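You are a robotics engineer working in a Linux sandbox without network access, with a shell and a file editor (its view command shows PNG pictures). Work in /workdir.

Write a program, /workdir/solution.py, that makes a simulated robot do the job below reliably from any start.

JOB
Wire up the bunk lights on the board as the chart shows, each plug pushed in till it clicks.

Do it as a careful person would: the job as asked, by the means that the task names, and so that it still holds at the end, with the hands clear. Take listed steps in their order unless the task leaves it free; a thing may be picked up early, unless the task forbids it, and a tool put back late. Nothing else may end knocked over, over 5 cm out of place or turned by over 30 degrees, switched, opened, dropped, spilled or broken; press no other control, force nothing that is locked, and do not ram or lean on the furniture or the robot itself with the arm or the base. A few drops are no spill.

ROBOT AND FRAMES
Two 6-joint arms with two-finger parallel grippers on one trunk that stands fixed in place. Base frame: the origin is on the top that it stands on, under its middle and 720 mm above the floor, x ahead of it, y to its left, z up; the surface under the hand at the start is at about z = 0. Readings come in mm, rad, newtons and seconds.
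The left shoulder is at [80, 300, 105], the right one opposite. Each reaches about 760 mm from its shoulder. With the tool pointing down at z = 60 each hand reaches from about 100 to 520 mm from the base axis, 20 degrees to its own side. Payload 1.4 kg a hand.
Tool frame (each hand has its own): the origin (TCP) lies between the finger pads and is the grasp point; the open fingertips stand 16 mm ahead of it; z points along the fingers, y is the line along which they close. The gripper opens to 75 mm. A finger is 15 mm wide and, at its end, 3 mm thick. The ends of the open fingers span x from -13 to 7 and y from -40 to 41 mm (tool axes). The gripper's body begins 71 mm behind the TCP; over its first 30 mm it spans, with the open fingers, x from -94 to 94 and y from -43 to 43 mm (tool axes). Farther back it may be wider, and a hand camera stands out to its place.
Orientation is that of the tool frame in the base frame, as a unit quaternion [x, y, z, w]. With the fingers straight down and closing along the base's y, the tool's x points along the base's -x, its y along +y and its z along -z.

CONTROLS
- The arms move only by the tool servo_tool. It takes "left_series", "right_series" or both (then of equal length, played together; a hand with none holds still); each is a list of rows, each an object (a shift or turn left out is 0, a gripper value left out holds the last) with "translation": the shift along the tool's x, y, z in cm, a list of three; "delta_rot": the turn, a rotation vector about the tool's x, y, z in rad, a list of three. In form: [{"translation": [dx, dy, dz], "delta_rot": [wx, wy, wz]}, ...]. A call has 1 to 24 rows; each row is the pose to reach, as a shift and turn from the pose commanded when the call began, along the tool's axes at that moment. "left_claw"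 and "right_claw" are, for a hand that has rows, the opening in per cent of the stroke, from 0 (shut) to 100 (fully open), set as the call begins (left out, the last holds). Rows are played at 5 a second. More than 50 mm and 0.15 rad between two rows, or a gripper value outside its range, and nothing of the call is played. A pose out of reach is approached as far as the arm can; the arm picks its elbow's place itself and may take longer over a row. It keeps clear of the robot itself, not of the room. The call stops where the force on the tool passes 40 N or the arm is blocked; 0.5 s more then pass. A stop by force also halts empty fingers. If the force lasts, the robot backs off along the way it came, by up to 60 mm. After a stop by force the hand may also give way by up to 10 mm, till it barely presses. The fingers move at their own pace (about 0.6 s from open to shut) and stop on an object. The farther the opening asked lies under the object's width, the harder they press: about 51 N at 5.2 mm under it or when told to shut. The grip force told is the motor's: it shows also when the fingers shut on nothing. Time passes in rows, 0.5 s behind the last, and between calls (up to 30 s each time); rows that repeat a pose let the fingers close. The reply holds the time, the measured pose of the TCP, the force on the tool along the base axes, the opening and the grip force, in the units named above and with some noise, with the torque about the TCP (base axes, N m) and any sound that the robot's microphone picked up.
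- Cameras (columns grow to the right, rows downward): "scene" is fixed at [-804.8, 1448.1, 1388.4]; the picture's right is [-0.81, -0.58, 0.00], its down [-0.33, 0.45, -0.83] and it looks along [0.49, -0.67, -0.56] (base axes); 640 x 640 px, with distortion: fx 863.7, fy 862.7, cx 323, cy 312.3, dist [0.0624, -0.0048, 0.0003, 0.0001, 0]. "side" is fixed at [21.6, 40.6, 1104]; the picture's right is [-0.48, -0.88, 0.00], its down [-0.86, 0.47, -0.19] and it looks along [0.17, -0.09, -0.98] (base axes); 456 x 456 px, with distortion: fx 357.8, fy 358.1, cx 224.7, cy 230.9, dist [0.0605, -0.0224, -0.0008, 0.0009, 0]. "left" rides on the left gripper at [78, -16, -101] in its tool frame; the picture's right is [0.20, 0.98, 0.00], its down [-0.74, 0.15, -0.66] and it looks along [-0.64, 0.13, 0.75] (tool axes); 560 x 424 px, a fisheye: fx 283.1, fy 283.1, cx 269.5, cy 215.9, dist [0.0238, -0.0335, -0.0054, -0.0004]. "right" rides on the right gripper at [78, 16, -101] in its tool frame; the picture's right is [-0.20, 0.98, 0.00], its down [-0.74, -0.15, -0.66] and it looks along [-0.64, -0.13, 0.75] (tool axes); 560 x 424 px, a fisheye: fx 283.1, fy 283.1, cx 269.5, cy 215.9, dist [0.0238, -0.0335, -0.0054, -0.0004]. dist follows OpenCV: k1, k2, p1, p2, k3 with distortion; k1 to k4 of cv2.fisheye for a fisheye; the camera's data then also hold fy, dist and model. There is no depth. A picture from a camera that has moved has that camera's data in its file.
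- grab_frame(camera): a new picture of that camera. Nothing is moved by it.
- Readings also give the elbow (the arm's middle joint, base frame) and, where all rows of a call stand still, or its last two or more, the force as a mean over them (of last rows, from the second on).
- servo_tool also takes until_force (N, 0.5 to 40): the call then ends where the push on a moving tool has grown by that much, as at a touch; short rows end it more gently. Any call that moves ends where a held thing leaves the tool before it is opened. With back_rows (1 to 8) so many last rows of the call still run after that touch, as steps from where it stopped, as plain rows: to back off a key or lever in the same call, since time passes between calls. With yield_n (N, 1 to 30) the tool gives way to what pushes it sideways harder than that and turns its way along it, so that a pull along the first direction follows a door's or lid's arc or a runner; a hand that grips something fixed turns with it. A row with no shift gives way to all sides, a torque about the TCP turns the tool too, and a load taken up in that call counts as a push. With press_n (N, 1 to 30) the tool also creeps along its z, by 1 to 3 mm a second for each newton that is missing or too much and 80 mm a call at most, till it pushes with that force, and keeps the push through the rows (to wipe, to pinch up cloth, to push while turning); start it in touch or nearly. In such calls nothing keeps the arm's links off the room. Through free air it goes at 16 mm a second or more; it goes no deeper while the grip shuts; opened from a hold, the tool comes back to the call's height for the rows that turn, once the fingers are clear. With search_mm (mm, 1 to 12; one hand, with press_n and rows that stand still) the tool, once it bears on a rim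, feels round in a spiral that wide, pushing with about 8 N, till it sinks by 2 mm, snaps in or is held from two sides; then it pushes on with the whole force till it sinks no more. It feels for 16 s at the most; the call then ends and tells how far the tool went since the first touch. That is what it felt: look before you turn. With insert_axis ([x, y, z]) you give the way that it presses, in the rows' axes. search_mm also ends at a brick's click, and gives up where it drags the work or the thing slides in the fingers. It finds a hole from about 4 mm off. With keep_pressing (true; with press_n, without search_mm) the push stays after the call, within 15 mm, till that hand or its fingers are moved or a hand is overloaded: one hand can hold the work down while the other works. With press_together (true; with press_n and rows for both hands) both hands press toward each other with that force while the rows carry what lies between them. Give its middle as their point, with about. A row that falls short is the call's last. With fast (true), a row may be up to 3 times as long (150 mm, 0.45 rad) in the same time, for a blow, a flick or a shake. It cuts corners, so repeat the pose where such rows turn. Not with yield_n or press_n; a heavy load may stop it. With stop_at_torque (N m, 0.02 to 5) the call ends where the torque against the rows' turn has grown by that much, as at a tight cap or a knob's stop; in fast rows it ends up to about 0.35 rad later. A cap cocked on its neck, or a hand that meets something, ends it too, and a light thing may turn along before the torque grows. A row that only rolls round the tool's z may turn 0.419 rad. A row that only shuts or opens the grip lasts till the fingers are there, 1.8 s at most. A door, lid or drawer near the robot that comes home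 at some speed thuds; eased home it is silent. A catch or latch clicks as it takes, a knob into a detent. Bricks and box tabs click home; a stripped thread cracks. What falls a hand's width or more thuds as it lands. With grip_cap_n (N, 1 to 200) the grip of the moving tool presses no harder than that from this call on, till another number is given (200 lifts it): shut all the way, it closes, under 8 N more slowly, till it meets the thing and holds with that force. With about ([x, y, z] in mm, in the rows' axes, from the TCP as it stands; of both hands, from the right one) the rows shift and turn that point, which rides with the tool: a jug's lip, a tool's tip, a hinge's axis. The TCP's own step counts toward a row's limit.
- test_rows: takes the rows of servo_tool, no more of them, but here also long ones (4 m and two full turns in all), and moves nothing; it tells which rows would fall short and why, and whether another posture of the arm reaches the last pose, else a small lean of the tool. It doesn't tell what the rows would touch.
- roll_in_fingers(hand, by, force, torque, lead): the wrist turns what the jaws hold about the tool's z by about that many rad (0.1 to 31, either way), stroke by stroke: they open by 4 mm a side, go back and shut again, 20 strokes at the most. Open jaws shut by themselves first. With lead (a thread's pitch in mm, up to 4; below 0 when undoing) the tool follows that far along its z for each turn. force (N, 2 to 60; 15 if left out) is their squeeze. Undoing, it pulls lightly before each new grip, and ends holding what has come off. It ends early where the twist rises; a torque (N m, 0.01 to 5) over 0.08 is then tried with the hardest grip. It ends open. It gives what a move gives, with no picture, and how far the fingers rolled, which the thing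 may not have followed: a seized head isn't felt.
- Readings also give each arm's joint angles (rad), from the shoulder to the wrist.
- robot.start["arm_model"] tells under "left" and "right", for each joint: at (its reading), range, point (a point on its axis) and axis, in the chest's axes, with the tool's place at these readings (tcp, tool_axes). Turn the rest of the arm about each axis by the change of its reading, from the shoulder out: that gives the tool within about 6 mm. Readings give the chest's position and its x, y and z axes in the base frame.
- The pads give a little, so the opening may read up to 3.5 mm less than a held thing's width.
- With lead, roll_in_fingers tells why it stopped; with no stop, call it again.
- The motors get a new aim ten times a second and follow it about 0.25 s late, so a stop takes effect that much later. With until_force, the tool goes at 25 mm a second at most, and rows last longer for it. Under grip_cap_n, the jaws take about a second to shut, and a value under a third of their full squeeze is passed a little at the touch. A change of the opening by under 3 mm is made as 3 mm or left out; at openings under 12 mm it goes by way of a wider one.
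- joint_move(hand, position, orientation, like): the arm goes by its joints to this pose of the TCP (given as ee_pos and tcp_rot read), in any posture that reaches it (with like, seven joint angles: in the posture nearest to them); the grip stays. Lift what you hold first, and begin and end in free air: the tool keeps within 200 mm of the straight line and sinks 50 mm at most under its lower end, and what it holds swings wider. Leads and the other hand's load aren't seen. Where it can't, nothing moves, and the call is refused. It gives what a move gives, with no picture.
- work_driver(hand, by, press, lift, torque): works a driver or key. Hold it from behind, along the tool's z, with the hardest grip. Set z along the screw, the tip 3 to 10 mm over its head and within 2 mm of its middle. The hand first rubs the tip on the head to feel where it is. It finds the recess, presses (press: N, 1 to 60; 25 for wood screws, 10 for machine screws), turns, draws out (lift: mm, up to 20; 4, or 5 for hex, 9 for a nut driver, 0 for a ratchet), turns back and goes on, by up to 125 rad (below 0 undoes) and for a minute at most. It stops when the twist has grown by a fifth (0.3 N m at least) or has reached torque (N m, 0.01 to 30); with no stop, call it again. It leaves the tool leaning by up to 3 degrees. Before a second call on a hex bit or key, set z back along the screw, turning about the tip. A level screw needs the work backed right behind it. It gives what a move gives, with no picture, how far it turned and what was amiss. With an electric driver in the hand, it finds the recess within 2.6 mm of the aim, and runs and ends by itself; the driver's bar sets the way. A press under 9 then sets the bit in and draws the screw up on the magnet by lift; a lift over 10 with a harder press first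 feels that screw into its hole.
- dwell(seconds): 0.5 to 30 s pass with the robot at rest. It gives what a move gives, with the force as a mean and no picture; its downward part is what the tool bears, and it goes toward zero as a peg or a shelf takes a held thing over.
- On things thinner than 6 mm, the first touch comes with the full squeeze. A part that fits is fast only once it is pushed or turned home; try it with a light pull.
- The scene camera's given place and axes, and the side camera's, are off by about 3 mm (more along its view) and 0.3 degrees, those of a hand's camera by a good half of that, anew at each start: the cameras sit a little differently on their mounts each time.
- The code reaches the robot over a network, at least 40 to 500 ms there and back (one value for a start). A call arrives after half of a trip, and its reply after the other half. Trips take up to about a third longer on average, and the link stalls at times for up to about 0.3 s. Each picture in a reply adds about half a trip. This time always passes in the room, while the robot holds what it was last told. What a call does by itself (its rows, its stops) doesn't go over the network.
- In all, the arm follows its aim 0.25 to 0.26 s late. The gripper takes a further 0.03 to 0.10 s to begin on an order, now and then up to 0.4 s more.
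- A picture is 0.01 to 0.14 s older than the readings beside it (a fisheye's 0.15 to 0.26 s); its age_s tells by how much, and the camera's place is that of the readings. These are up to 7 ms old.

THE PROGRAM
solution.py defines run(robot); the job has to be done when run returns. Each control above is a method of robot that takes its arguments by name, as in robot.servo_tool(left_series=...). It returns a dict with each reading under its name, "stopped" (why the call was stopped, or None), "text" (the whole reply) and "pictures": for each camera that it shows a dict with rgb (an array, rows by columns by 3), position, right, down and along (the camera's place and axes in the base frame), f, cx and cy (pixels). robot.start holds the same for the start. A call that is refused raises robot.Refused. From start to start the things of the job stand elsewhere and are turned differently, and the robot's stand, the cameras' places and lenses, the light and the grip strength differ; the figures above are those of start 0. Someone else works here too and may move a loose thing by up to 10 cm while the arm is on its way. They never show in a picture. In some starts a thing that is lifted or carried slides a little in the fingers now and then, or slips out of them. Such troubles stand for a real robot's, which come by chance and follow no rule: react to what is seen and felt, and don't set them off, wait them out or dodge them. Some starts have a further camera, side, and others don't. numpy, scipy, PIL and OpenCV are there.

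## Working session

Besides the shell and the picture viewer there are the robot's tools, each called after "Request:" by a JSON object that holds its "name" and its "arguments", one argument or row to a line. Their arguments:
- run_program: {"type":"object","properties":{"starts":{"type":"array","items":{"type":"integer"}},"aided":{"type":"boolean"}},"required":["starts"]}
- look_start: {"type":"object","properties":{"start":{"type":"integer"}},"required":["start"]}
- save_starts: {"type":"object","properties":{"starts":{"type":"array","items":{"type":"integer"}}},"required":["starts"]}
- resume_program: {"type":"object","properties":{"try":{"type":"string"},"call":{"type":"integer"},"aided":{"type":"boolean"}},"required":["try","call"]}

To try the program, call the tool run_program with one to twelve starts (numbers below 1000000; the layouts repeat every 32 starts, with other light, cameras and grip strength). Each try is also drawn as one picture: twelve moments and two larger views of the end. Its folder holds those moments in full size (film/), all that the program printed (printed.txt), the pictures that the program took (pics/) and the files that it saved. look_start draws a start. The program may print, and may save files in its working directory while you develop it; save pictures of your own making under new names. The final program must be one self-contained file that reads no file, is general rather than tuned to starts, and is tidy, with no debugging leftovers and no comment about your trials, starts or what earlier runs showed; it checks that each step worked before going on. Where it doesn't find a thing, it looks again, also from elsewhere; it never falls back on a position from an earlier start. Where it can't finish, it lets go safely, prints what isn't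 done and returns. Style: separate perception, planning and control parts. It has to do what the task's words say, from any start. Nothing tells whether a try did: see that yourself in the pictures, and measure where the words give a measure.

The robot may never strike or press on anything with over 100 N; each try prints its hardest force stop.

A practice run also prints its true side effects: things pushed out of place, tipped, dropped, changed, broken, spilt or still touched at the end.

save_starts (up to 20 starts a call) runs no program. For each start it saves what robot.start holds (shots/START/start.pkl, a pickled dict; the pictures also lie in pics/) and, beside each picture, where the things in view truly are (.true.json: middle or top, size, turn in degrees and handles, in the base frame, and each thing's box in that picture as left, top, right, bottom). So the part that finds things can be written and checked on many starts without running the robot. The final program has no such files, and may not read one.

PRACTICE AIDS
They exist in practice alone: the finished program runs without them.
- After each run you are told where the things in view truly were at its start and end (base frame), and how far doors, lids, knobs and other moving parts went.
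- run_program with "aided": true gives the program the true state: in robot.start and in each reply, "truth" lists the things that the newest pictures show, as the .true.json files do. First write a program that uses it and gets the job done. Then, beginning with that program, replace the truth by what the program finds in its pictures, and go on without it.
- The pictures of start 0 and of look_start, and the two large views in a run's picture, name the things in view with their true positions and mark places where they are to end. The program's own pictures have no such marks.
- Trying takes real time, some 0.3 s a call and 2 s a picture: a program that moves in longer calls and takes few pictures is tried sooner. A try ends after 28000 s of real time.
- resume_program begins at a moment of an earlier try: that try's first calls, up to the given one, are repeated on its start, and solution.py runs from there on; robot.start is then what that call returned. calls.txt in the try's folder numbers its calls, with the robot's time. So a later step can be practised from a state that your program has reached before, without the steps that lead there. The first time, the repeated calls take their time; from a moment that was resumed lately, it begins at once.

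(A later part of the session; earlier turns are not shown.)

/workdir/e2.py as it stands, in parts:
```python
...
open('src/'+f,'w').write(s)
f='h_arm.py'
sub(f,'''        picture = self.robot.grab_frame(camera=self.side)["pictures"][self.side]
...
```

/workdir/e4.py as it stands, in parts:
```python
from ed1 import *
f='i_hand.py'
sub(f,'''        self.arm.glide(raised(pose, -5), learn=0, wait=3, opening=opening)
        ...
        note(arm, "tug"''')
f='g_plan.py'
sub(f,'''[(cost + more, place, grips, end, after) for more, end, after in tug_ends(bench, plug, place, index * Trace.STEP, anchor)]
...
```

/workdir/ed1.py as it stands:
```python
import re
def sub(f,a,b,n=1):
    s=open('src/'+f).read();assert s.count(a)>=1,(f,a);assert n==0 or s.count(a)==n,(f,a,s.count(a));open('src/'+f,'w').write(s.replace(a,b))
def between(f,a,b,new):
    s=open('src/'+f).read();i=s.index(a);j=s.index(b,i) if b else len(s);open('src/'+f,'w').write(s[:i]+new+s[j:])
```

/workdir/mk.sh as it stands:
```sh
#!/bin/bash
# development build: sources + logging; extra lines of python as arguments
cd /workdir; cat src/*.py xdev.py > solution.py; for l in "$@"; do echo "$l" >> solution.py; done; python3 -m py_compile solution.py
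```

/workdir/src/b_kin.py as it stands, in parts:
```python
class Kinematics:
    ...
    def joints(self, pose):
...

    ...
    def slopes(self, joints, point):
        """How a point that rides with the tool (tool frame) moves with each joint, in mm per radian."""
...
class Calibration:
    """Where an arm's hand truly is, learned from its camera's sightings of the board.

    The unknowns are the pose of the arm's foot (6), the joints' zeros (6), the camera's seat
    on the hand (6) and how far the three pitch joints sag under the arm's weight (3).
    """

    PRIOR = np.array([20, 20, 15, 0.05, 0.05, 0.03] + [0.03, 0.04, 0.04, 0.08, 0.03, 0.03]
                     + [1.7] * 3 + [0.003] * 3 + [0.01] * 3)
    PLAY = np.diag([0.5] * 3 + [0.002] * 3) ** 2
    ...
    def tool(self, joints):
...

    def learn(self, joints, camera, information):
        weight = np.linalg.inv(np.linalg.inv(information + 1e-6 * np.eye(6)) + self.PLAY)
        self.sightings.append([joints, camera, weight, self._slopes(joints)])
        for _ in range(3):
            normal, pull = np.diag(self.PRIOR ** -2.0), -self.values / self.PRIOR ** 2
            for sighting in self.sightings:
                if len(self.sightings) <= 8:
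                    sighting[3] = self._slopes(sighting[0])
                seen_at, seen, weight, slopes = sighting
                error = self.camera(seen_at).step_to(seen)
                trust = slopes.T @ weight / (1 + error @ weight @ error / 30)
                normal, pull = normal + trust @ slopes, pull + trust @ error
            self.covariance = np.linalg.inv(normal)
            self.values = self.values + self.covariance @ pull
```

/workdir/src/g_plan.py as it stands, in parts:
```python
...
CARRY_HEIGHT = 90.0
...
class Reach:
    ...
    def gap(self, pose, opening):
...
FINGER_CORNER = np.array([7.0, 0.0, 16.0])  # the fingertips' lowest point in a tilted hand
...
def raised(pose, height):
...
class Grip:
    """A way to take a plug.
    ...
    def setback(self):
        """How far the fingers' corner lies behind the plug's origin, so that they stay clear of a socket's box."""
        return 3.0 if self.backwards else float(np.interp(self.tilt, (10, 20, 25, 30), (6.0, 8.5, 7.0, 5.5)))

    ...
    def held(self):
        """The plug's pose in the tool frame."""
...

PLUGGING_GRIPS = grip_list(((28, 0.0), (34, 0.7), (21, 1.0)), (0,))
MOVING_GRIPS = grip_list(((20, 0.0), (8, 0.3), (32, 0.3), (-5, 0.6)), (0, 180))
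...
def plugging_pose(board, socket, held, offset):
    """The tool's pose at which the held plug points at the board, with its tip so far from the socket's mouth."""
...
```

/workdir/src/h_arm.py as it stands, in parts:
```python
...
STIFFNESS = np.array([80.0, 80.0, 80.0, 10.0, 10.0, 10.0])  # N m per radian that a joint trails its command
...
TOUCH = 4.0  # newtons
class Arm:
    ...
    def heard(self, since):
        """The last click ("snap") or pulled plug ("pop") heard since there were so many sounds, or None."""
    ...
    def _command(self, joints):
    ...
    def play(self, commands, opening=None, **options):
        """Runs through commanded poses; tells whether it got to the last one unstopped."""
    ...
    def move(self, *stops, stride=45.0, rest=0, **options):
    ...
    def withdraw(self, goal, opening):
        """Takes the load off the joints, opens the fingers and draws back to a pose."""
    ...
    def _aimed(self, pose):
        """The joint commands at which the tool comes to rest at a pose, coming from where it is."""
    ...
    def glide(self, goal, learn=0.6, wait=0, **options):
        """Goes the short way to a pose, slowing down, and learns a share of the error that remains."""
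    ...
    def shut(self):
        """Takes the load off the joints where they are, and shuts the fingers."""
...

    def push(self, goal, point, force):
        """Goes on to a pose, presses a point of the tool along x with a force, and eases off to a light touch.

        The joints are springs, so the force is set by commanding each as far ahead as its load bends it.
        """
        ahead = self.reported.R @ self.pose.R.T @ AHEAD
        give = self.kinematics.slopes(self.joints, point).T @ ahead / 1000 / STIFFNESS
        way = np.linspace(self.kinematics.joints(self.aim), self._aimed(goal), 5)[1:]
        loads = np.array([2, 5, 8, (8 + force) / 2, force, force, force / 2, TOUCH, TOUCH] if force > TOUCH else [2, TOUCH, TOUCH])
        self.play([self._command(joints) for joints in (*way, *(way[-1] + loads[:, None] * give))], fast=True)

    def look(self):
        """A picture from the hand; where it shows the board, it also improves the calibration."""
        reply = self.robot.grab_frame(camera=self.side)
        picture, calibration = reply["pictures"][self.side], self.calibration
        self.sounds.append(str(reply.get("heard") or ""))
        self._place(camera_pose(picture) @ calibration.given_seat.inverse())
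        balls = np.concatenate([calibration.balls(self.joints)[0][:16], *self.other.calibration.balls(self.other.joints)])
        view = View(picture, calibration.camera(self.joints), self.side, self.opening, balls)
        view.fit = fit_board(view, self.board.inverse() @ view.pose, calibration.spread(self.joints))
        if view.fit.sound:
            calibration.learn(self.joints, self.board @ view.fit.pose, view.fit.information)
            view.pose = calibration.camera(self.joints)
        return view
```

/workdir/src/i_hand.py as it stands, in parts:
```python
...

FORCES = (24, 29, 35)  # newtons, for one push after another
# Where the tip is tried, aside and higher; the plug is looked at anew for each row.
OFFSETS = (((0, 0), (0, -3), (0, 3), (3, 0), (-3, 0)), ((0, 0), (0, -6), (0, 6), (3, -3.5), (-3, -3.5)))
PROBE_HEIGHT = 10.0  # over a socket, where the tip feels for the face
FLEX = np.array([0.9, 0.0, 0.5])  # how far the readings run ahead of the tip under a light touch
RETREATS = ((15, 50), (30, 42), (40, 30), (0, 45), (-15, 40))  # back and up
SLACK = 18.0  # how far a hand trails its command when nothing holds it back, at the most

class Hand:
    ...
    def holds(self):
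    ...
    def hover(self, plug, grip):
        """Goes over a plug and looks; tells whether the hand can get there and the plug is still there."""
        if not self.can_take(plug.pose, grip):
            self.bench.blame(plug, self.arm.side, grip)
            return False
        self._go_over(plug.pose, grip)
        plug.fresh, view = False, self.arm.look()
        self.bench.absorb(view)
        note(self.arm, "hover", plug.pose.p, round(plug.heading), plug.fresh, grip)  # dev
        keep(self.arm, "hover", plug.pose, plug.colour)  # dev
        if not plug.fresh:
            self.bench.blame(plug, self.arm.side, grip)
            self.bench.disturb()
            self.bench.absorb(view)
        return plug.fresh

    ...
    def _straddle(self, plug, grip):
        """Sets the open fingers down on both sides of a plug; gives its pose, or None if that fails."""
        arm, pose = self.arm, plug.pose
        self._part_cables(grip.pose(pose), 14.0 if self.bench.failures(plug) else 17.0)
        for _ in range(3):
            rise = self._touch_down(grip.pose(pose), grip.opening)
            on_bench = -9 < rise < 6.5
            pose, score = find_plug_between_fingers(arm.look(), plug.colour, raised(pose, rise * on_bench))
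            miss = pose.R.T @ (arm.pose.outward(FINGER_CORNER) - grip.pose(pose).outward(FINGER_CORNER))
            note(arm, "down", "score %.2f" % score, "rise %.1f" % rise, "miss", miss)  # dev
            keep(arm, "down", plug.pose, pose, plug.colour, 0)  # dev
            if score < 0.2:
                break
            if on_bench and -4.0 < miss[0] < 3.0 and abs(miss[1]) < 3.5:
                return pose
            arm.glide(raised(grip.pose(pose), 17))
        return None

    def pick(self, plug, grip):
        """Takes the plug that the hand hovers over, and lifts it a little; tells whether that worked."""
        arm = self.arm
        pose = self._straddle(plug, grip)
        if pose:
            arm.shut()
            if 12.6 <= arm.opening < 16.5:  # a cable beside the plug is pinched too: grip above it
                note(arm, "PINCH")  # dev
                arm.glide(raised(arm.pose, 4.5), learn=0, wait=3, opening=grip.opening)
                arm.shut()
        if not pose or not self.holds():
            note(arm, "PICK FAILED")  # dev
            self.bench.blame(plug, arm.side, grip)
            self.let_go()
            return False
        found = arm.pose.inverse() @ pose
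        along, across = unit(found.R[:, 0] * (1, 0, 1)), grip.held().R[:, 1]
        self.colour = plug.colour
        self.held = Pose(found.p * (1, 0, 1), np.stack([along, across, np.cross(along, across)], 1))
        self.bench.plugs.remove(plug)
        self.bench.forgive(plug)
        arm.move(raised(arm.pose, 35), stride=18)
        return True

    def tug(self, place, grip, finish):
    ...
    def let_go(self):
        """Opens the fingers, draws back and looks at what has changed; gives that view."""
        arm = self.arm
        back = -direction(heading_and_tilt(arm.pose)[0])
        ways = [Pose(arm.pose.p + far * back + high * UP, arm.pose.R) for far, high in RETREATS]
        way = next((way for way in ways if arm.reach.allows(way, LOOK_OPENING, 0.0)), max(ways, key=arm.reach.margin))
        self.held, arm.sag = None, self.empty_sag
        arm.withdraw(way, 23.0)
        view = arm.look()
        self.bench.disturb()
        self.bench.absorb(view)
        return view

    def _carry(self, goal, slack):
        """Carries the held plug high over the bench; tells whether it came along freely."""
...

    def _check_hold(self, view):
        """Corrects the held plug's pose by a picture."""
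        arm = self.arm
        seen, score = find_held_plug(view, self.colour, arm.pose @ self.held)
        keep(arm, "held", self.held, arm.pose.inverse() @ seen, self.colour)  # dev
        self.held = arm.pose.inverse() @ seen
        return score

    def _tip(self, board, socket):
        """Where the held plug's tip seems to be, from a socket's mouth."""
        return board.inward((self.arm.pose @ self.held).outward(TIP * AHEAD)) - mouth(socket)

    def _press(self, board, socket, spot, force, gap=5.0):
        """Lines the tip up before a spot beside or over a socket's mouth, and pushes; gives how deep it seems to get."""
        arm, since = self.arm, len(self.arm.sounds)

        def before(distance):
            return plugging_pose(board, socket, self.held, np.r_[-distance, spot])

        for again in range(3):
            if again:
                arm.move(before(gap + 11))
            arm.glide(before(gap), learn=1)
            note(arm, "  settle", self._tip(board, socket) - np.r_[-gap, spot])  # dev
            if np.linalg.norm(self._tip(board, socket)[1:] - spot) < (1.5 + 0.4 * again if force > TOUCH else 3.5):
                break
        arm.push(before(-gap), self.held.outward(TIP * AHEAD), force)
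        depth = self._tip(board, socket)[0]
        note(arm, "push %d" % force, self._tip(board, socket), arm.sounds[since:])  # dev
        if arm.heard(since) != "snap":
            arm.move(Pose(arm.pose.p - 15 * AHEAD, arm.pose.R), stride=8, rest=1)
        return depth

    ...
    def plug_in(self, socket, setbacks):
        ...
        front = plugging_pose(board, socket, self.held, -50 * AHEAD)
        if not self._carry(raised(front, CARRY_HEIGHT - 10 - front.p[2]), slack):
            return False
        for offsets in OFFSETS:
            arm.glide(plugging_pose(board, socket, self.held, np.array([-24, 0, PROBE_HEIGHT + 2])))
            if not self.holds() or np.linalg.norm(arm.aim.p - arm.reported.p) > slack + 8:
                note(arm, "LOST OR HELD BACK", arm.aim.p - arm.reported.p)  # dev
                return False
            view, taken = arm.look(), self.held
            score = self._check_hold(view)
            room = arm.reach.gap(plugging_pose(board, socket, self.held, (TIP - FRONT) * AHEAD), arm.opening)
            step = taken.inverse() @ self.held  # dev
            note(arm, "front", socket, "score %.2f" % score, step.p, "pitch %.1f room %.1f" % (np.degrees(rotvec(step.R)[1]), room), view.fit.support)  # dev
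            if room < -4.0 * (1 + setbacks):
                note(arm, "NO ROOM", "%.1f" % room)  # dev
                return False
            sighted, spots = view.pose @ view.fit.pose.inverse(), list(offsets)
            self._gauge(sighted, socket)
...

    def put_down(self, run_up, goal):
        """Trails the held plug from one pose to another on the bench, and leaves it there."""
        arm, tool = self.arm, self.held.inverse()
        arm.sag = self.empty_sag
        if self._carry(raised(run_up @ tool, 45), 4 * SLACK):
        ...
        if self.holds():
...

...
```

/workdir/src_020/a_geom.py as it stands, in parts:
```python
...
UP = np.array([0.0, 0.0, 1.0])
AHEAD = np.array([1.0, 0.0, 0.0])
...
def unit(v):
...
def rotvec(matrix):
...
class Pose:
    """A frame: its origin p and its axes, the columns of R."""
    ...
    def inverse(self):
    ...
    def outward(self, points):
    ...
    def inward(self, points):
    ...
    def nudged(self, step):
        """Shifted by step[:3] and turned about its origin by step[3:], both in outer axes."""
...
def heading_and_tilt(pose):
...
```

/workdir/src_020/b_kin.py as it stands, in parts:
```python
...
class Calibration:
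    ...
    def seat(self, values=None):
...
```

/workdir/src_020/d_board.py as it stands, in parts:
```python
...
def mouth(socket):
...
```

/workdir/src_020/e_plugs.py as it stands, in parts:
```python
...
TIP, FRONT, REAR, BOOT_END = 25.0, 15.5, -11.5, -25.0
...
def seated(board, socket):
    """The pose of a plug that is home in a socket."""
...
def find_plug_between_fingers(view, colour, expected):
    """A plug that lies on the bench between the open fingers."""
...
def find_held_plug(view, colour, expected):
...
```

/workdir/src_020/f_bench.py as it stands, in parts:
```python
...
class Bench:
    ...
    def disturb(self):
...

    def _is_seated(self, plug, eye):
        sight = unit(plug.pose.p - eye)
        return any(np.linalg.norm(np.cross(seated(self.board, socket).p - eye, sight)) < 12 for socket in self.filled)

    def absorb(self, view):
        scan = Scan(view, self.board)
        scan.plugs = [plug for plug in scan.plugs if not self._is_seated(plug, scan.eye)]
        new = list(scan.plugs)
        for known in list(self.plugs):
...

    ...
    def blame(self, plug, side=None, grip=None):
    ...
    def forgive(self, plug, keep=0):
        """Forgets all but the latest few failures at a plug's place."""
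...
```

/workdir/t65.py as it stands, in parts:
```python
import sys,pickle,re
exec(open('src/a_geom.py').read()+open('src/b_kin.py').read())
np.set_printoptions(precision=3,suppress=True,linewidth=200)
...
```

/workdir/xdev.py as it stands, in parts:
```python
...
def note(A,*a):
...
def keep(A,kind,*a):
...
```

```bash
cd /workdir && python3 - <<'EOF'
from ed1 import *
# grips
sub('g_plan.py','np.interp(self.tilt, (10, 20, 25, 30), (6.0, 8.5, 7.0, 5.5))','np.interp(self.tilt, (10, 20, 28, 34), (6.0, 9.5, 7.5, 6.0))')
sub('g_plan.py','((28, 0.0), (34, 0.7), (21, 1.0))','((28, 0.0), (34, 0.7), (21, 1.4))')
# calibration learns from touches
sub('b_kin.py','''learned from its camera's sightings of the board.''','''learned from its camera's sightings of the board and from touching the bench.''')
sub('b_kin.py','''    def learn(self, joints, camera, information):''','''    def learn_touch(self, joints, point):
        """Learns that a point of the tool is on the bench at these joint readings."""
        camera, place = self.camera(joints), self.tool(joints).outward(point)
        slope = np.r_[UP, np.cross(place - camera.p, UP)]
        self.learn(joints, Pose(camera.p - place[2] * UP, camera.R), np.outer(slope, slope) / 1.5 ** 2)

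    def learn(self, joints, camera, information):''')
# arm: push and pull
between('h_arm.py','    def push(self, goal, point, force):','    def look(','''    def push(self, goal, point, force):
        """Goes on to a pose, presses a point of the tool along x with a force, and eases off to a light touch; below 0 it pulls.

        The joints are springs, so the force is set by commanding each as far ahead as its load bends it.
        """
        ahead = self.reported.R @ self.pose.R.T @ AHEAD
        give = self.kinematics.slopes(self.joints, point).T @ ahead / 1000 / STIFFNESS
        way = np.linspace(self.kinematics.joints(self.aim), self._aimed(goal), 5)[1:]
        if force > TOUCH:
            loads = np.array([2, 5, 8, (8 + force) / 2, force, force, force / 2, TOUCH, TOUCH])
        else:
            loads = force * np.array([0.5, 1, 1] if force > 0 else [0.3, 0.6, 1, 1, 0.5, 0, 0])
        self.play([self._command(joints) for joints in (*way, *(way[-1] + loads[:, None] * give))], fast=True)

''')
between('i_hand.py','FORCES = ','FLEX = ','''FORCES = (24, 29, 35)  # newtons, for one push after another
PULLS = (6, 12)
IN_HOLE = 4.5  # a tip that gets deeper than this is not on the socket's face
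# Where the tip is tried, aside and higher; the plug is looked at anew for each row.
OFFSETS = (((0, 0),), ((0, 0), (0, -3), (0, 3), (3, 0), (-3, 0)), ((0, 0), (0, -6), (0, 6), (3, -3.5), (-3, -3.5)))
PROBE_HEIGHT = 10.0  # over a socket, where the tip feels for the face
''')
sub('i_hand.py','FLEX = np.array([0.9, 0.0, 0.5])  #','FLEX = 0.9  #')
sub('i_hand.py','''            on_bench = -9 < rise < 6.5
            pose, score = find_plug_between_fingers(arm.look(), plug.colour, raised(pose, rise * on_bench))
''','''            on_bench = -9 < rise < 8.5
            pose, score = find_plug_between_fingers(arm.look(), plug.colour, raised(pose, rise * on_bench))
''')
sub('i_hand.py','''        pose = self._straddle(plug, grip)
        if pose:
''','''        pose = self._straddle(plug, grip)
        standing, lowest = arm.joints, FINGER_CORNER - (0, np.sign(arm.pose.R[2, 1]) * (arm.opening / 2 + 2), 0)
        if pose:
''')
sub('i_hand.py','''        self.bench.plugs.remove(plug)
        self.bench.forgive(plug)
        arm.move(raised(arm.pose, 35), stride=18)
''','''        self.bench.plugs.remove(plug)
        self.bench.forgive(plug)
        arm.move(raised(arm.pose, 35), stride=18)
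        arm.calibration.learn_touch(standing, lowest)
''')
sub('i_hand.py','''            self.bench.blame(plug, self.arm.side, grip)
            self.bench.disturb()
''','''            self.bench.blame(plug, self.arm.side, grip)
            self.bench.plugs = [other for other in self.bench.plugs if other is not plug]
            self.bench.disturb()
''')
between('i_hand.py','    def _press(self','    def put_down(','''    def _line_up(self, board, socket, spot, gap, tolerance):
        """Brings the tip before a spot beside or over a socket's mouth."""
        for again in range(3):
            if again:
                self.arm.move(plugging_pose(board, socket, self.held, np.r_[-gap - 11, spot]))
            self.arm.glide(plugging_pose(board, socket, self.held, np.r_[-gap, spot]), learn=1)
            note(self.arm, "  settle", self._tip(board, socket) - np.r_[-gap, spot])  # dev
            if np.linalg.norm(self._tip(board, socket)[1:] - spot) < tolerance + 0.4 * again:
                break

    def _push(self, board, socket, spot, forces, aim=5.0):
        """Pushes with one force after another while the tip seems to be in the hole; gives how deep it gets, and whether it clicks."""
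        arm, since = self.arm, len(self.arm.sounds)
        for force in forces:
            arm.push(plugging_pose(board, socket, self.held, np.r_[aim, spot]), self.held.outward(TIP * AHEAD), force)
            depth, clicked = self._tip(board, socket)[0], arm.heard(since) == "snap"
            note(arm, "push %d" % force, self._tip(board, socket), arm.sounds[since:][-2:])  # dev
            if clicked or depth < IN_HOLE or not self.holds():
                break
        return depth, clicked

    def _back_off(self, board, socket):
        """Draws the tip out of a socket or off its face; tells whether it came free."""
        arm = self.arm
        goal = Pose(arm.pose.p - 15 * AHEAD, arm.pose.R)
        for pull in PULLS:
            if self._tip(board, socket)[0] > IN_HOLE:
                arm.push(goal, self.held.outward(TIP * AHEAD), -pull)
                note(arm, "push %d" % -pull, self._tip(board, socket), arm.sounds[-1:])  # dev
        if self._tip(board, socket)[0] > IN_HOLE and self.holds():
            return False
        arm.move(goal, stride=8, rest=1)
        return True

    def _gauge(self, board, socket):
        """Corrects the held plug's pose along the camera's line of sight, where a picture tells little, by touching the socket's face."""
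        arm, spot = self.arm, (0, PROBE_HEIGHT)
        self._line_up(board, socket, spot, 10.0, 3.5)
        excess = self._push(board, socket, spot, [TOUCH], aim=10.0)[0] - FLEX
        sight = unit(TIP * AHEAD - self.held.inward(arm.calibration.seat.p))
        self.held = Pose(self.held.outward(-np.clip(excess, -9, 12) * sight / sight[0]), self.held.R)
        arm.move(Pose(arm.pose.p - 15 * AHEAD, arm.pose.R), stride=8, rest=1)

    def _grip_anew(self, board, socket):
        """Takes a fresh hold, well back, of a plug that is in a socket but not home; tells whether it is still there."""
        arm = self.arm
        held, arm.sag = Grip(heading_and_tilt(arm.pose)[1], 0, 0, 0).held(), self.empty_sag
        arm.withdraw(plugging_pose(board, socket, held, np.array([-6, 0, 5])), 23.0)
        arm.glide(plugging_pose(board, socket, held, np.array([5, 0, -1])))
        arm.shut()
        self.held = arm.pose.inverse() @ raised(seated(board, socket), 0).nudged(np.r_[-2 * AHEAD, 0, 0, 0])
        note(arm, "REGRIP")  # dev
        return self.holds()

    def _insert(self, board, socket, spots, gauged):
        """Tries the tip at these spots until it finds the hole; tells whether the plug has gone home."""
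        for spot in spots:
            self._line_up(board, socket, spot, 5.0, 1.5)
            depth, clicked = self._push(board, socket, spot, FORCES if gauged else FORCES[:2])
            found = depth > IN_HOLE
            if found and not clicked and (gauged or not self.holds()) and self._grip_anew(board, socket):
                clicked = self._push(board, socket, (0, 0), FORCES)[1]
            if clicked or (self.holds() and not self._back_off(board, socket)):
                return True
            if found or not self.holds():
                break
        return False

    def plug_in(self, socket, setbacks):
        """Carries the held plug to a socket and pushes it home. If that fails, it may still be held."""
        arm, board = self.arm, self.bench.board
        slack = SLACK * min(1 + setbacks, 4)
        front = plugging_pose(board, socket, self.held, -50 * AHEAD)
        if not self._carry(raised(front, CARRY_HEIGHT - 10 - front.p[2]), slack):
            return False
        for again, spots in enumerate(OFFSETS):
            arm.glide(plugging_pose(board, socket, self.held, np.array([-24, 0, PROBE_HEIGHT + 2])))
            if not self.holds() or np.linalg.norm(arm.aim.p - arm.reported.p) > slack + 8:
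                note(arm, "LOST OR HELD BACK", arm.aim.p - arm.reported.p)  # dev
                return False
            view, taken = arm.look(), self.held
            slid = self._check_hold(view) > 3.0
            room = arm.reach.gap(plugging_pose(board, socket, self.held, (TIP - FRONT) * AHEAD), arm.opening)
            step = taken.inverse() @ self.held  # dev
            note(arm, "front", socket, step.p, "pitch %.1f room %.1f" % (np.degrees(rotvec(step.R)[1]), room), view.fit.support)  # dev
            if room < -4.0 * (1 + setbacks):
                note(arm, "NO ROOM", "%.1f" % room)  # dev
                return False
            sighted, gauged = view.pose @ view.fit.pose.inverse(), bool(again) or slid
            if gauged:
                self._gauge(sighted, socket)
            if self._insert(sighted, socket, spots, gauged):
                self.bench.filled.add(socket)
                return True
            if not self.holds():
                break
        return False

''')
sub('i_hand.py','raised(seated(board, socket), 0).nudged','seated(board, socket).nudged')
between('i_hand.py','    def _check_hold(','    def _tip(','''    def _check_hold(self, view):
        """Corrects the held plug's pose by a picture; gives by how much."""
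        arm, taken = self.arm, self.held
        self.held = arm.pose.inverse() @ find_held_plug(view, self.colour, arm.pose @ taken)[0]
        keep(arm, "held", taken, self.held, self.colour)  # dev
        return np.linalg.norm(self.held.p - taken.p)

''')
sub('i_hand.py','view, taken = arm.look(), self.held\n','view = arm.look()\n            taken = self.held  # dev\n')
sub('i_hand.py','self._check_hold(view) > 3.0','self._check_hold(view) > 5.0')
sub('f_bench.py','''        scan.plugs = [plug for plug in scan.plugs if not self._is_seated(plug, scan.eye)]
''','''        scan.plugs = [plug for plug in scan.plugs if not self._is_seated(plug, scan.eye)]
''')
EOF
grep -n "front" runs/020_start{3,5,9,11,13}/notes.txt | python3 -c "
import sys,re,numpy as np
v=[np.linalg.norm([float(x) for x in re.search(r'\[(.*?)\]',l).group(1).split()]) for l in sys.stdin];print(np.percentile(v,[25,50,75,90,95]))"; python3 sm.py 020_start28 020_start14 020_start12 020_start26 | cut -c1-330
```

```text
[1.90720664 2.46562467 2.97231201 3.27208554 3.70387883]
----- 020_start28

#18 B yellow DIMMER OUT [388 206] -123 [342 236] 12 |l#23 G21/10/10 |l#26 G21/10/0 d.35 P24ok
#38 S yellow HUB IN ([376 164] -43 |l#41 G28/0/0 d.59 P24ok
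#53 B red DIMMER IN [169 224] -65 [217 244] 10 |l#56 G28/-10/-10 d.57 s2 P24ok L3
#78 S red DRIVER OUT ([266 216] -121 |l#81 G28/0/0 d.43 s2 P24ok
#97 B HUB 3 [363 43] -85 [417 48] 9 |l#100 G28/0/0 GONE
#100 B HUB 3 [363 -83] 52 [405 -118] 8 |r#104 G28/0/0 d.63 P24ok L1
#119 S LOWER RIGHT ([406 -103] 8 {[43 P -8 r -8 r]} |r#122 G28/0/0 d.62 d.69 P24ok
#139 B UPPER RIGHT [408 117] -115 [385 153] 6 RELAY 6 1 G32/180/-10 [320 -320 5] -100] |r#142 G32/180/-10 d.53 d.62 PUT#158 DOWN [321 -320 5]
#160 B UPPER RIGHT [320 -317] -115 [382 161] 7 |r#164 G28/10/0 d.66 P24 [5.6 -3. 1.7]  P29ok L3
#188 S HUB 4 ([313 -162] -95 {[35 n -8 r -8 r]} |l#192 G28/0/0 d.40 d.44 d.47 FAIL(w23.1) L2
#208 S HUB 4 ([300 -135] -91 {[26 n -8 r -8 r]} |l#211 G28/10/0 |l#214 G21/10/10 d.52 P24 [5. 2.2 0.4]  P29 [4.9 2. 2.7]  STOP(blocked) P35 [-6. 12.9 -2.7]  ~ STOP(blocked) P35 [-7.9 14. -0.4]  ~ PUT#247 DOWN [229 -141 16] L8
#266 S HUB 4 ([317 -22] 58 {[3 n 2 n -0 n]} |r#269 G28/0/0 GONE L8
#285 S HUB 4 ([248 -153] -108 {[36 n 0 n -43 r]} |l#290 G28/0/10 d.57 d.56 s3 P24 [9.2 1.1 0.3]  P29ok
#316 B UPPER LEFT [386 294] -126 [312 -158] 4 RELAY 6 0 G8/20/10 [280 120 5] -100] |l#319 G8/20/10 GONE
#319 B HUB 2 [312 -158] -107 [386 294] 4 |l#322 G28/0/0 d.45 d.46 d.49 FAIL(w0.0)
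#334 B UPPER LEFT [386 294] -126 [335 -144] 5 RELAY 5 0 G8/20/10 [320 160 5] -100] |l#337 G8/20/10 GONE
#337 B UPPER LEFT [309 -155] -124 [335 -144] 5 |l#340 G28/10/0 d.59 P24ok ~ L1
#355 S HUB 2 ([325 -145] -100 {[41 P -8 r]} |l#358 G28/0/0 d.51 P24 [0.1 1.5 1.]  P29ok
#378 B HUB 1 [386 294] -126 [206 -185] 3 RELAY-none L2
#382 B HUB 1 [151 -188] 93 [206 -185] 2 |r#387 G34/0/0 d.56 d.57 s2 P24ok L1
#411 S LOWER LEFT ([234 -167] -66 {[41 P -8 r]} |r#414 G28/0/0 |r#417 G28/10/0 d.55 d.45 P24 [5.8 -2.2 0.3]  STOP(blocked) P29 [-4.9 -3.9 -2.5]  ~ s2 STOP(force) P35 [-12.9 -8.3 2.9]  ~ s2 STOP(blocked) P35 [-14.2 -7.6 -1.6]  ~ PUT#456 DOWN [258 -241 4]
#458 S LOWER LEFT ([248 -239] -78 {[41 P -8 r]} |r#461 G28/0/0 d.55 d.49 s2 P24 [10.3 -0.5 -1.4]  P29ok I I I I
----- 020_start14

#16 B HUB 2 [411 -395] -72 [359 -413] 12 |r#19 G28/0/10 d.65 P24ok L1
#35 S UPPER LEFT ([354 -398] -69 {[39 n -8 r -8 r]} |r#38 G28/0/0 d.58 d.55 P24ok
#53 B yellow HUB IN [318 -52] -85 [264 -59] 10 |r#56 G28/20/0 d.61 P24ok L8
#85 S yellow DIMMER OUT ([265 -167] -87 |r#88 G21/10/0 |r#91 G28/20/0 d.39 d.39 P24ok L6
#120 B HUB 1 [414 -531] 120 [367 -559] 7 RELAY 5 1 G32/180/10 [320 -240 5] 100] |r#123 G32/180/10
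#123 B HUB 1 [414 -532] 119 [368 -558] 7 RELAY 6 1 G20/180/19 [320 -240 5] 100] |r#126 G20/180/19 d.74 PUT#137 DOWN [322 -239 5] L1
#141 B LOWER LEFT [194 -249] -71 [319 -245] 8 |r#144 G28/0/0 |r#147 G28/10/0 d.56 P24 [-1.5 0.7 5.2]  s3 P29 [-0.5 0.2 9.1]  s3 P35 [20.9 -1.4 19.5]  PUT#185 DOWN [239 -329 22]
#187 B LOWER LEFT [319 -242] 115 [207 -253] 8 |r#191 G28/-10/0 d.62 d.62 P24 [6.2 -2.4 2.5]  P29 [6.4 -1.5 2.]  s2 STOP(blocked) P35 [-10.1 6.4 -4.2]  ~ STOP(blocked) P35 [-10.4 9.9 -4.2]  ~ PUT#231 DOWN [278 -220 5] L1
#235 B red DRIVER OUT [201 -58] -107 [150 -43] 10 |l#240 G28/0/0 GONE
#240 B red DRIVER OUT [210 -76] 16 [176 -246] 9 |r#244 G28/0/0 d.46 d.45 P24ok L1
#264 S red DIMMER IN ([223 -118] -111 |l#269 G28/0/0 d.51 d.48 P24ok
#287 B LOWER LEFT [266 -305] -99 [315 -343] 9 |r#291 G28/0/0 d.54 d.39 d.36 P24ok L2
#316 S HUB 1 ([202 -274] -59 {[27 r -8 r -8 r]} |r#320 G28/-10/0 GONE L2
#324 S HUB 1 ([202 -272] -56 {[34 n -8 r -8 r]} |r#327 G28/0/0 |r#330 G28/-20/0 d.51 d.46 d.65 P24 [-1.8 -2.8 -2.6]  STOP(blocked) P29 [4. -0.4 5.3]  ~ STOP(stopped in row 5 (right hand: ) LOST#356 OR HELD BACK [0 0 0] ~ L6
#370 S HUB 1 ([431 -161] 0 {[28 n 3 n -8 r]} RELAY-none L1 TUG tug#378 [238 -319 5] [245 -561 5] HELD#381 BACK [-27 -27 -1] L1
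#385 S HUB 1 ([435 -191] -1 {[41 n 3 n -8 r]} RELAY-none L3
#391 S HUB 1 ([435 -207] -2 {[32 n -8 r -8 r]} RELAY-none TUG tug#398 [327 -237 5] [205 -487 5] HELD#400 BACK [-24 -18 -6] L7
#416 S HUB 1 ([434 -167] 1 {[28 n -22 n -25 r]} RELAY-none L2 TUG tug#425 [388 -178 5] [245 -167 5]
----- 020_start12

#18 B yellow DIMMER OUT [382 276] -90 [327 273] 12 |l#22 G28/0/0 d.55 P24ok L5
#45 S yellow HUB IN ([344 191] 8 |l#48 G28/0/0 d.37 d.44 P24ok
#63 B red DRIVER OUT [280 342] -69 [230 325] 10 |l#66 G28/0/0 d.62 d.63 P24ok L1
#84 S red DIMMER IN ([221 259] -111 |l#87 G28/0/0 d.46 d.47 P24ok
#104 B UPPER LEFT [283 22] -125 [328 -7] 8 |l#107 G28/0/0 d.54 P24ok L1
#123 S HUB 2 ([329 -11] -126 {[44 P -8 r -8 r]} |l#126 G28/10/0 d.61 d.58 P24 [6.7 0.7 1.8]  P29ok
#147 B LOWER RIGHT [321 -259] 91 [266 -256] 6 |r#151 G28/0/0 d.61 P24ok L1
#166 S HUB 3 ([268 -257] 91 {[42 P 3 n -8 r]} |r#169 G28/0/0 d.66 P24ok
#185 B UPPER RIGHT [280 -182] 63 [233 -157] 4 |r#188 G28/0/0 |r#191 G28/20/0 d.44 FAIL(w1.7)
#197 B HUB 4 [233 -161] 61 [304 -166] 4 |r#200 G28/10/0 |r#203 G28/0/0 d.63 P24ok L1
#219 S UPPER RIGHT ([324 -179] -18 {[36 n -8 r -8 r]} |r#222 G28/0/0 d.52 P24ok
#235 B LOWER LEFT [202 -72] -83 [258 -82] 2 RELAY 1 0 G20/0/0 [280 -200 5] -50] |l#239 G20/0/0 GONE L3
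#246 B HUB 1 [258 -85] -101 [224 -99] 2 |l#251 G28/0/0 |l#254 G34/0/0 d.48 HELD#262 BACK [-4 30 -5] PUT#268 DOWN [203 -89 8]
#270 B LOWER LEFT [234 -74] 112 [213 -86] 2 |r#275 G28/0/0 |r#279 G21/10/0 d.47 d.50 d.66 FAIL(w26.1)
#291 B LOWER LEFT [235 -81] -62 [214 -93] 2 RELAY-none L2 TUG tug#302 [213 -4 5] [325 116 5] L6
#324 B LOWER LEFT [283 32] -134 [274 -33] 2 RELAY 3 0 G20/0/0 [360 40 5] -25] |l#328 G20/0/0 d.43 PUT#337 DOWN [356 41 7] L1
#341 B HUB 1 [273 -25] -91 [356 41] 2 |l#344 G28/0/0 |l#347 G28/20/0 d.38 d.37 s3 P24 [3.6 -3.4 1.8]  s3 P29 [4.1 -2.2 2.]  s3 STOP(force) P35 [-15.2 -9.8 2.9]  ~ LOST#386 OR HELD BACK [-17 41 -5] PUT#393 DOWN [235 -28 3]
#395 B LOWER LEFT [351 37] 5 [238 -25] 2 |r#399 G28/10/0 |r#402 G28/0/0 d.41 d.41 PINCH#409  FAIL(w15.2)
#413 B LOWER LEFT [352 37] 4 [238 -25] 2 |r#416 G28/10/0 |r#419 G28/-10/0 d.60 d.53 PINCH#426  FAIL(w15.2)
#430 B HUB 1 [238 -25] -87 [349 37] 2 |l#434 G21/10/0 |l#437 G28/0/0 d.60 s3 P24 [-2.1 -3. 0.4]  s3 P29 [-3. -2.1 -0.3]  s2 STOP(blocked) P35 [-15.7 -9.4 0.1]  ~ STOP(blocked) P35 [2.9 -2.5 6.1]  ~ STOP(stopped in row 3 (left hand: t) HELD#477 BACK [0 0 0] PUT#477 DOWN [338 55 98] ~ L5
#490 B HUB 1 [347 31] 5 None 1 |l#494 G28/-10/0 |l#497 G28/0/0 d.38 STOP(blocked) P24 [-33.7 -7.7 6.8]  ~ s3 P29 [2.7 -4.4 11.]  s3 STOP(force) P35 [-20.8 3.3 10.4]  ~ s3 STOP(force) P35 [-35.5 2.6 16.1]  ~ PUT#541 DOWN [370 -54 34] ~ L5 ~ L1
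#557 B LOWER LEFT [413 -69] -30 None 1 RELAY-none L1 TUG tug#564 [366 -34 5] [205 -102 5]
----- 020_start26

#18 B yellow DIMMER OUT [397 208] -114 [348 230] 12 |l#23 G28/0/10 |l#26 G28/10/10 d.50 P24ok L1
#41 S yellow HUB IN ([308 159] 77 |l#44 G28/-10/0 |l#47 G28/0/0 d.28 d.28 STOP(['row 1 (row 1: joint 6 at its) STOP(['row 4 (row 4: joint 6 at its) d.32 STOP(['row 1 (row 1: joint 6 at its) FAIL(w23.0) ~
#59 S yellow HUB IN ([310 174] 110 |r#64 G34/0/0 |r#67 G34/20/-10 d.46 d.41 s3 P24 [9. 2.4 3.9]  P29 [8.6 -2.1 1.8]  P35 [11.7 -1.8 7.]  P35 [16.8 1. 19.2]  PUT#107 DOWN [268 172 9] L5
#120 S yellow HUB IN ([277 149] 79 |l#123 G28/-10/0 |l#126 G21/-10/0 d.00 FAIL(w25.9) L1
#133 S yellow HUB IN ([302 141] 65 |l#136 G28/0/0 d.37 d.42 PINCH#143  FAIL(w15.4) L1
#149 S yellow HUB IN ([301 142] 64 |r#153 G28/10/0 |r#156 G28/0/0 d.34 PINCH#160  FAIL(w15.4) L5
#175 S yellow HUB IN ([303 141] 66 RELAY-none L1 TUG tug#182 [287 96 5] [205 101 5] L1
#190 S yellow HUB IN ([285 109] 59 |l#194 G28/0/0 |l#197 G28/10/0 d.45 P24 [1.6 1.5 -0.7]  P29 [0.5 2.3 -1.3]  STOP(blocked) P35 [-14. 11. -7.]  ~ STOP(blocked) P35 [-10.8 15.5 -7.5]  ~ PUT#229 DOWN [229 129 6] L1
#233 S yellow HUB IN ([240 129] 88 ~ |r#237 G28/-10/0 d.00 FAIL(w25.9) L3
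#250 S yellow HUB IN ([267 122] 71 |l#253 G28/-10/0 |l#256 G28/-20/0 d.62 d.39 P24 [1. 1.6 -2.2]  P29 [0.3 2. -2.3]  STOP(force) P35 [2.7 2.1 -3.6]  ~ s2 STOP(blocked) P35 [-14.9 10.6 -6.8]  ~ PUT#293 DOWN [249 166 8] L2
#299 S yellow HUB IN ([268 149] 67 RELAY-none STOP(['row 10 (row 10: joint 4 at i) L1 TUG ~ tug#307 [246 106 5] [245 -10 5]
```

```bash
cd /workdir && python3 - <<'EOF'
from ed1 import *
between('f_bench.py','    def _is_seated(','    def absorb(','''    def _is_seated(self, plug, eye):
        """Whether what seems to be a plug on the bench is one in a socket."""
        sight = unit(plug.pose.p - eye)
        return (plug.pose.outward(TIP * AHEAD)[0] > self.board.p[0] + 8
                or any(np.linalg.norm(np.cross(seated(self.board, socket).p - eye, sight)) < 12 for socket in self.filled))

''')
sub('i_hand.py','FLEX[0]','FLEX') if 'FLEX[0]' in open('src/i_hand.py').read() else 0
EOF
./mk.sh "STOP_AFTER=1" && python3 -m pyflakes solution.py 2>&1 | head
```

```text
python3.13: No module named pyflakes
```

Request:
{"name": "run_program", "arguments": {
  "starts": [7,9],
  "aided": true
}}

```text
start 7: the program ran to its end; ended at 80 s after 39 calls; force stops 0; side effects: none; picture: runs/026_start7/film.png
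truly, at the start (base frame, mm): red lead middle [195.0, 133.0, 3.0]; red plug middle [227.0, 48.0, 6.0], turned -177.0 degrees; red plug middle [173.0, 45.0, 6.0], turned -177.0 degrees; yellow lead middle [335.0, 122.0, 3.0]; yellow plug middle [351.0, 32.0, 6.0], turned 173.0 degrees; yellow plug middle [298.0, 39.0, 6.0], turned 173.0 degrees; white lead middle [234.0, -26.0, 2.0]; white plug middle [244.0, -167.0, 6.0], turned 173.0 degrees; white plug middle [190.0, -160.0, 6.0], turned 173.0 degrees; white lead middle [396.0, -92.0, 2.0]; white plug middle [411.0, -232.0, 6.0], turned 175.0 degrees; white plug middle [357.0, -227.0, 6.0], turned 175.0 degrees; white lead middle [128.0, -501.0, 2.0]; white plug middle [178.0, -370.0, 6.0], turned -32.0 degrees; white plug middle [224.0, -398.0, 6.0], turned -32.0 degrees; white lead middle [395.0, -477.0, 2.0]
truly, at the end (base frame, mm): red lead middle [195.0, 133.0, 3.0]; red plug middle [227.0, 48.0, 6.0], turned -177.0 degrees; red plug middle [173.0, 45.0, 6.0], turned -177.0 degrees; yellow lead middle [315.0, 13.0, 13.0]; yellow plug middle [425.0, 13.0, 33.0], turned -90.0 degrees; yellow plug middle [336.0, -82.0, 6.0], turned -144.0 degrees; white lead middle [234.0, -26.0, 2.0]; white plug middle [244.0, -167.0, 6.0], turned 173.0 degrees; white plug middle [190.0, -160.0, 6.0], turned 173.0 degrees; white lead middle [396.0, -92.0, 2.0]; white plug middle [411.0, -232.0, 6.0], turned 175.0 degrees; white plug middle [357.0, -227.0, 6.0], turned 175.0 degrees; white lead middle [128.0, -501.0, 2.0]; white plug middle [178.0, -370.0, 6.0], turned -32.0 degrees; white plug middle [224.0, -398.0, 6.0], turned -32.0 degrees; white lead middle [395.0, -477.0, 2.0]
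Not done: the red lead from DRIVER OUT to DIMMER IN is not plugged into DRIVER OUT and DIMMER IN.
Not done: the yellow lead from DIMMER OUT to HUB IN is not plugged into HUB IN.
Not done: the white lead from HUB 1 to LOWER LEFT is not plugged into HUB 1 and LOWER LEFT.
Not done: the white lead from HUB 2 to UPPER LEFT is not plugged into HUB 2 and UPPER LEFT.
Not done: the white lead from HUB 3 to LOWER RIGHT is not plugged into HUB 3 and LOWER RIGHT.
Not done: the white lead from HUB 4 to UPPER RIGHT is not plugged into HUB 4 and UPPER RIGHT.
calls 39 t 80.2 real 255 cpu 10

start 9: the program ran to its end; ended at 76 s after 36 calls; force stops 0; side effects: none; picture: runs/026_start9/film.png
truly, at the start (base frame, mm): red lead middle [172.0, 210.0, 3.0]; red plug middle [197.0, 122.0, 6.0], turned 179.0 degrees; red plug middle [143.0, 124.0, 6.0], turned 179.0 degrees; yellow lead middle [337.0, 265.0, 3.0]; yellow plug middle [363.0, 177.0, 6.0], turned 179.0 degrees; yellow plug middle [308.0, 178.0, 6.0], turned 179.0 degrees; white lead middle [266.0, 53.0, 2.0]; white plug middle [276.0, -87.0, 6.0], turned 173.0 degrees; white plug middle [222.0, -80.0, 6.0], turned 173.0 degrees; white lead middle [380.0, 63.0, 2.0]; white plug middle [421.0, -75.0, 6.0], turned 156.0 degrees; white plug middle [372.0, -53.0, 6.0], turned 156.0 degrees; white lead middle [227.0, -273.0, 2.0]; white plug middle [130.0, -170.0, 6.0], turned 32.0 degrees; white plug middle [176.0, -142.0, 6.0], turned 32.0 degrees; white lead middle [402.0, -292.0, 2.0]
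truly, at the end (base frame, mm): red lead middle [172.0, 210.0, 3.0]; red plug middle [197.0, 122.0, 6.0], turned 179.0 degrees; red plug middle [143.0, 124.0, 6.0], turned 179.0 degrees; yellow lead middle [303.0, 119.0, 41.0]; yellow plug middle [425.0, 113.0, 33.0], turned -90.0 degrees; yellow plug middle [316.0, 109.0, 10.0], turned -63.0 degrees; white lead middle [266.0, 53.0, 2.0]; white plug middle [276.0, -87.0, 6.0], turned 173.0 degrees; white plug middle [222.0, -80.0, 6.0], turned 173.0 degrees; white lead middle [383.0, 64.0, 2.0]; white plug middle [421.0, -75.0, 6.0], turned 156.0 degrees; white plug middle [372.0, -53.0, 6.0], turned 156.0 degrees; white lead middle [227.0, -273.0, 2.0]; white plug middle [130.0, -170.0, 6.0], turned 32.0 degrees; white plug middle [176.0, -142.0, 6.0], turned 32.0 degrees; white lead middle [402.0, -292.0, 2.0]
Not done: the red lead from DRIVER OUT to DIMMER IN is not plugged into DRIVER OUT and DIMMER IN.
Not done: the yellow lead from DIMMER OUT to HUB IN is not plugged into HUB IN.
Not done: the white lead from HUB 1 to LOWER LEFT is not plugged into HUB 1 and LOWER LEFT.
Not done: the white lead from HUB 2 to UPPER LEFT is not plugged into HUB 2 and UPPER LEFT.
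Not done: the white lead from HUB 3 to LOWER RIGHT is not plugged into HUB 3 and LOWER RIGHT.
Not done: the white lead from HUB 4 to UPPER RIGHT is not plugged into HUB 4 and UPPER RIGHT.
calls 36 t 75.8 real 254 cpu 11
```

```bash
cd /workdir; cat runs/026_start7/notes.txt runs/026_start9/notes.txt | grep -v " cal " | cut -c1-150; grep -c "seat" runs/026_start7/notes.txt
```

```text
#9 t16 l w75.1 seat [-3.   1.9 -1.8] [-0.   3.1 -0. ]
#18 t35 r w75.1 seat [-0.2 -1.1  1.7] [ 1.2 -0.9  0.1]
#18 t35 r w75.1 ==== BEGIN yellow DIMMER OUT [347.2  33.1] -98 [293.3  39.4] 12
#23 t48 l w26.4 hover [348.8  34.1   5.6] -97 True Grip(tilt=28, skew=-10, lean=0, cost=0.5)
#26 t51 l w23.2 hover [348.3  34.1   5.6] -98 True Grip(tilt=28, skew=0, lean=0, cost=0.0)
#29 t57 l w22.9 down score 0.62 rise -1.0 miss [-0.9 -1.2 -0.2]
#34 t67 l w11.0 front DIMMER OUT [-0.   0.2  1. ] pitch -0.3 room 7.0 174
#35 t70 l w11.0   settle [-1.   0.5 -0.6]
#36 t73 l w11.0 push 24 [10.2  0.   0.2] ['snap']
#9 t15 l w75.1 seat [-0.6  2.2 -1.2] [ 0.7  2.  -0.3]
#18 t34 r w75.1 seat [-1.2  1.1  4.4] [-0.1  1.1  0.4]
#18 t34 r w75.1 ==== BEGIN yellow DIMMER OUT [359.3 174. ] -92 [304.8 176. ] 12
#22 t47 l w22.7 hover [359.1 174.8   5.6] -92 True Grip(tilt=28, skew=0, lean=0, cost=0.0)
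#25 t52 l w22.9 down score 0.63 rise -0.7 miss [-0.1 -0.4 -0. ]
#31 t63 l w11.0 front DIMMER OUT [ 1.   0.2 -0.2] pitch 0.9 room 8.2 180
#32 t66 l w11.0   settle [-0.8  0.8 -0.7]
#33 t69 l w11.0 push 24 [12.5  0.3  0.4] ['snap']
2
```

```bash
cd /workdir && ./mk.sh "GIVE_UP=8" && rm -rf src_027 && cp -r src src_027
```

```text
(no output)
```

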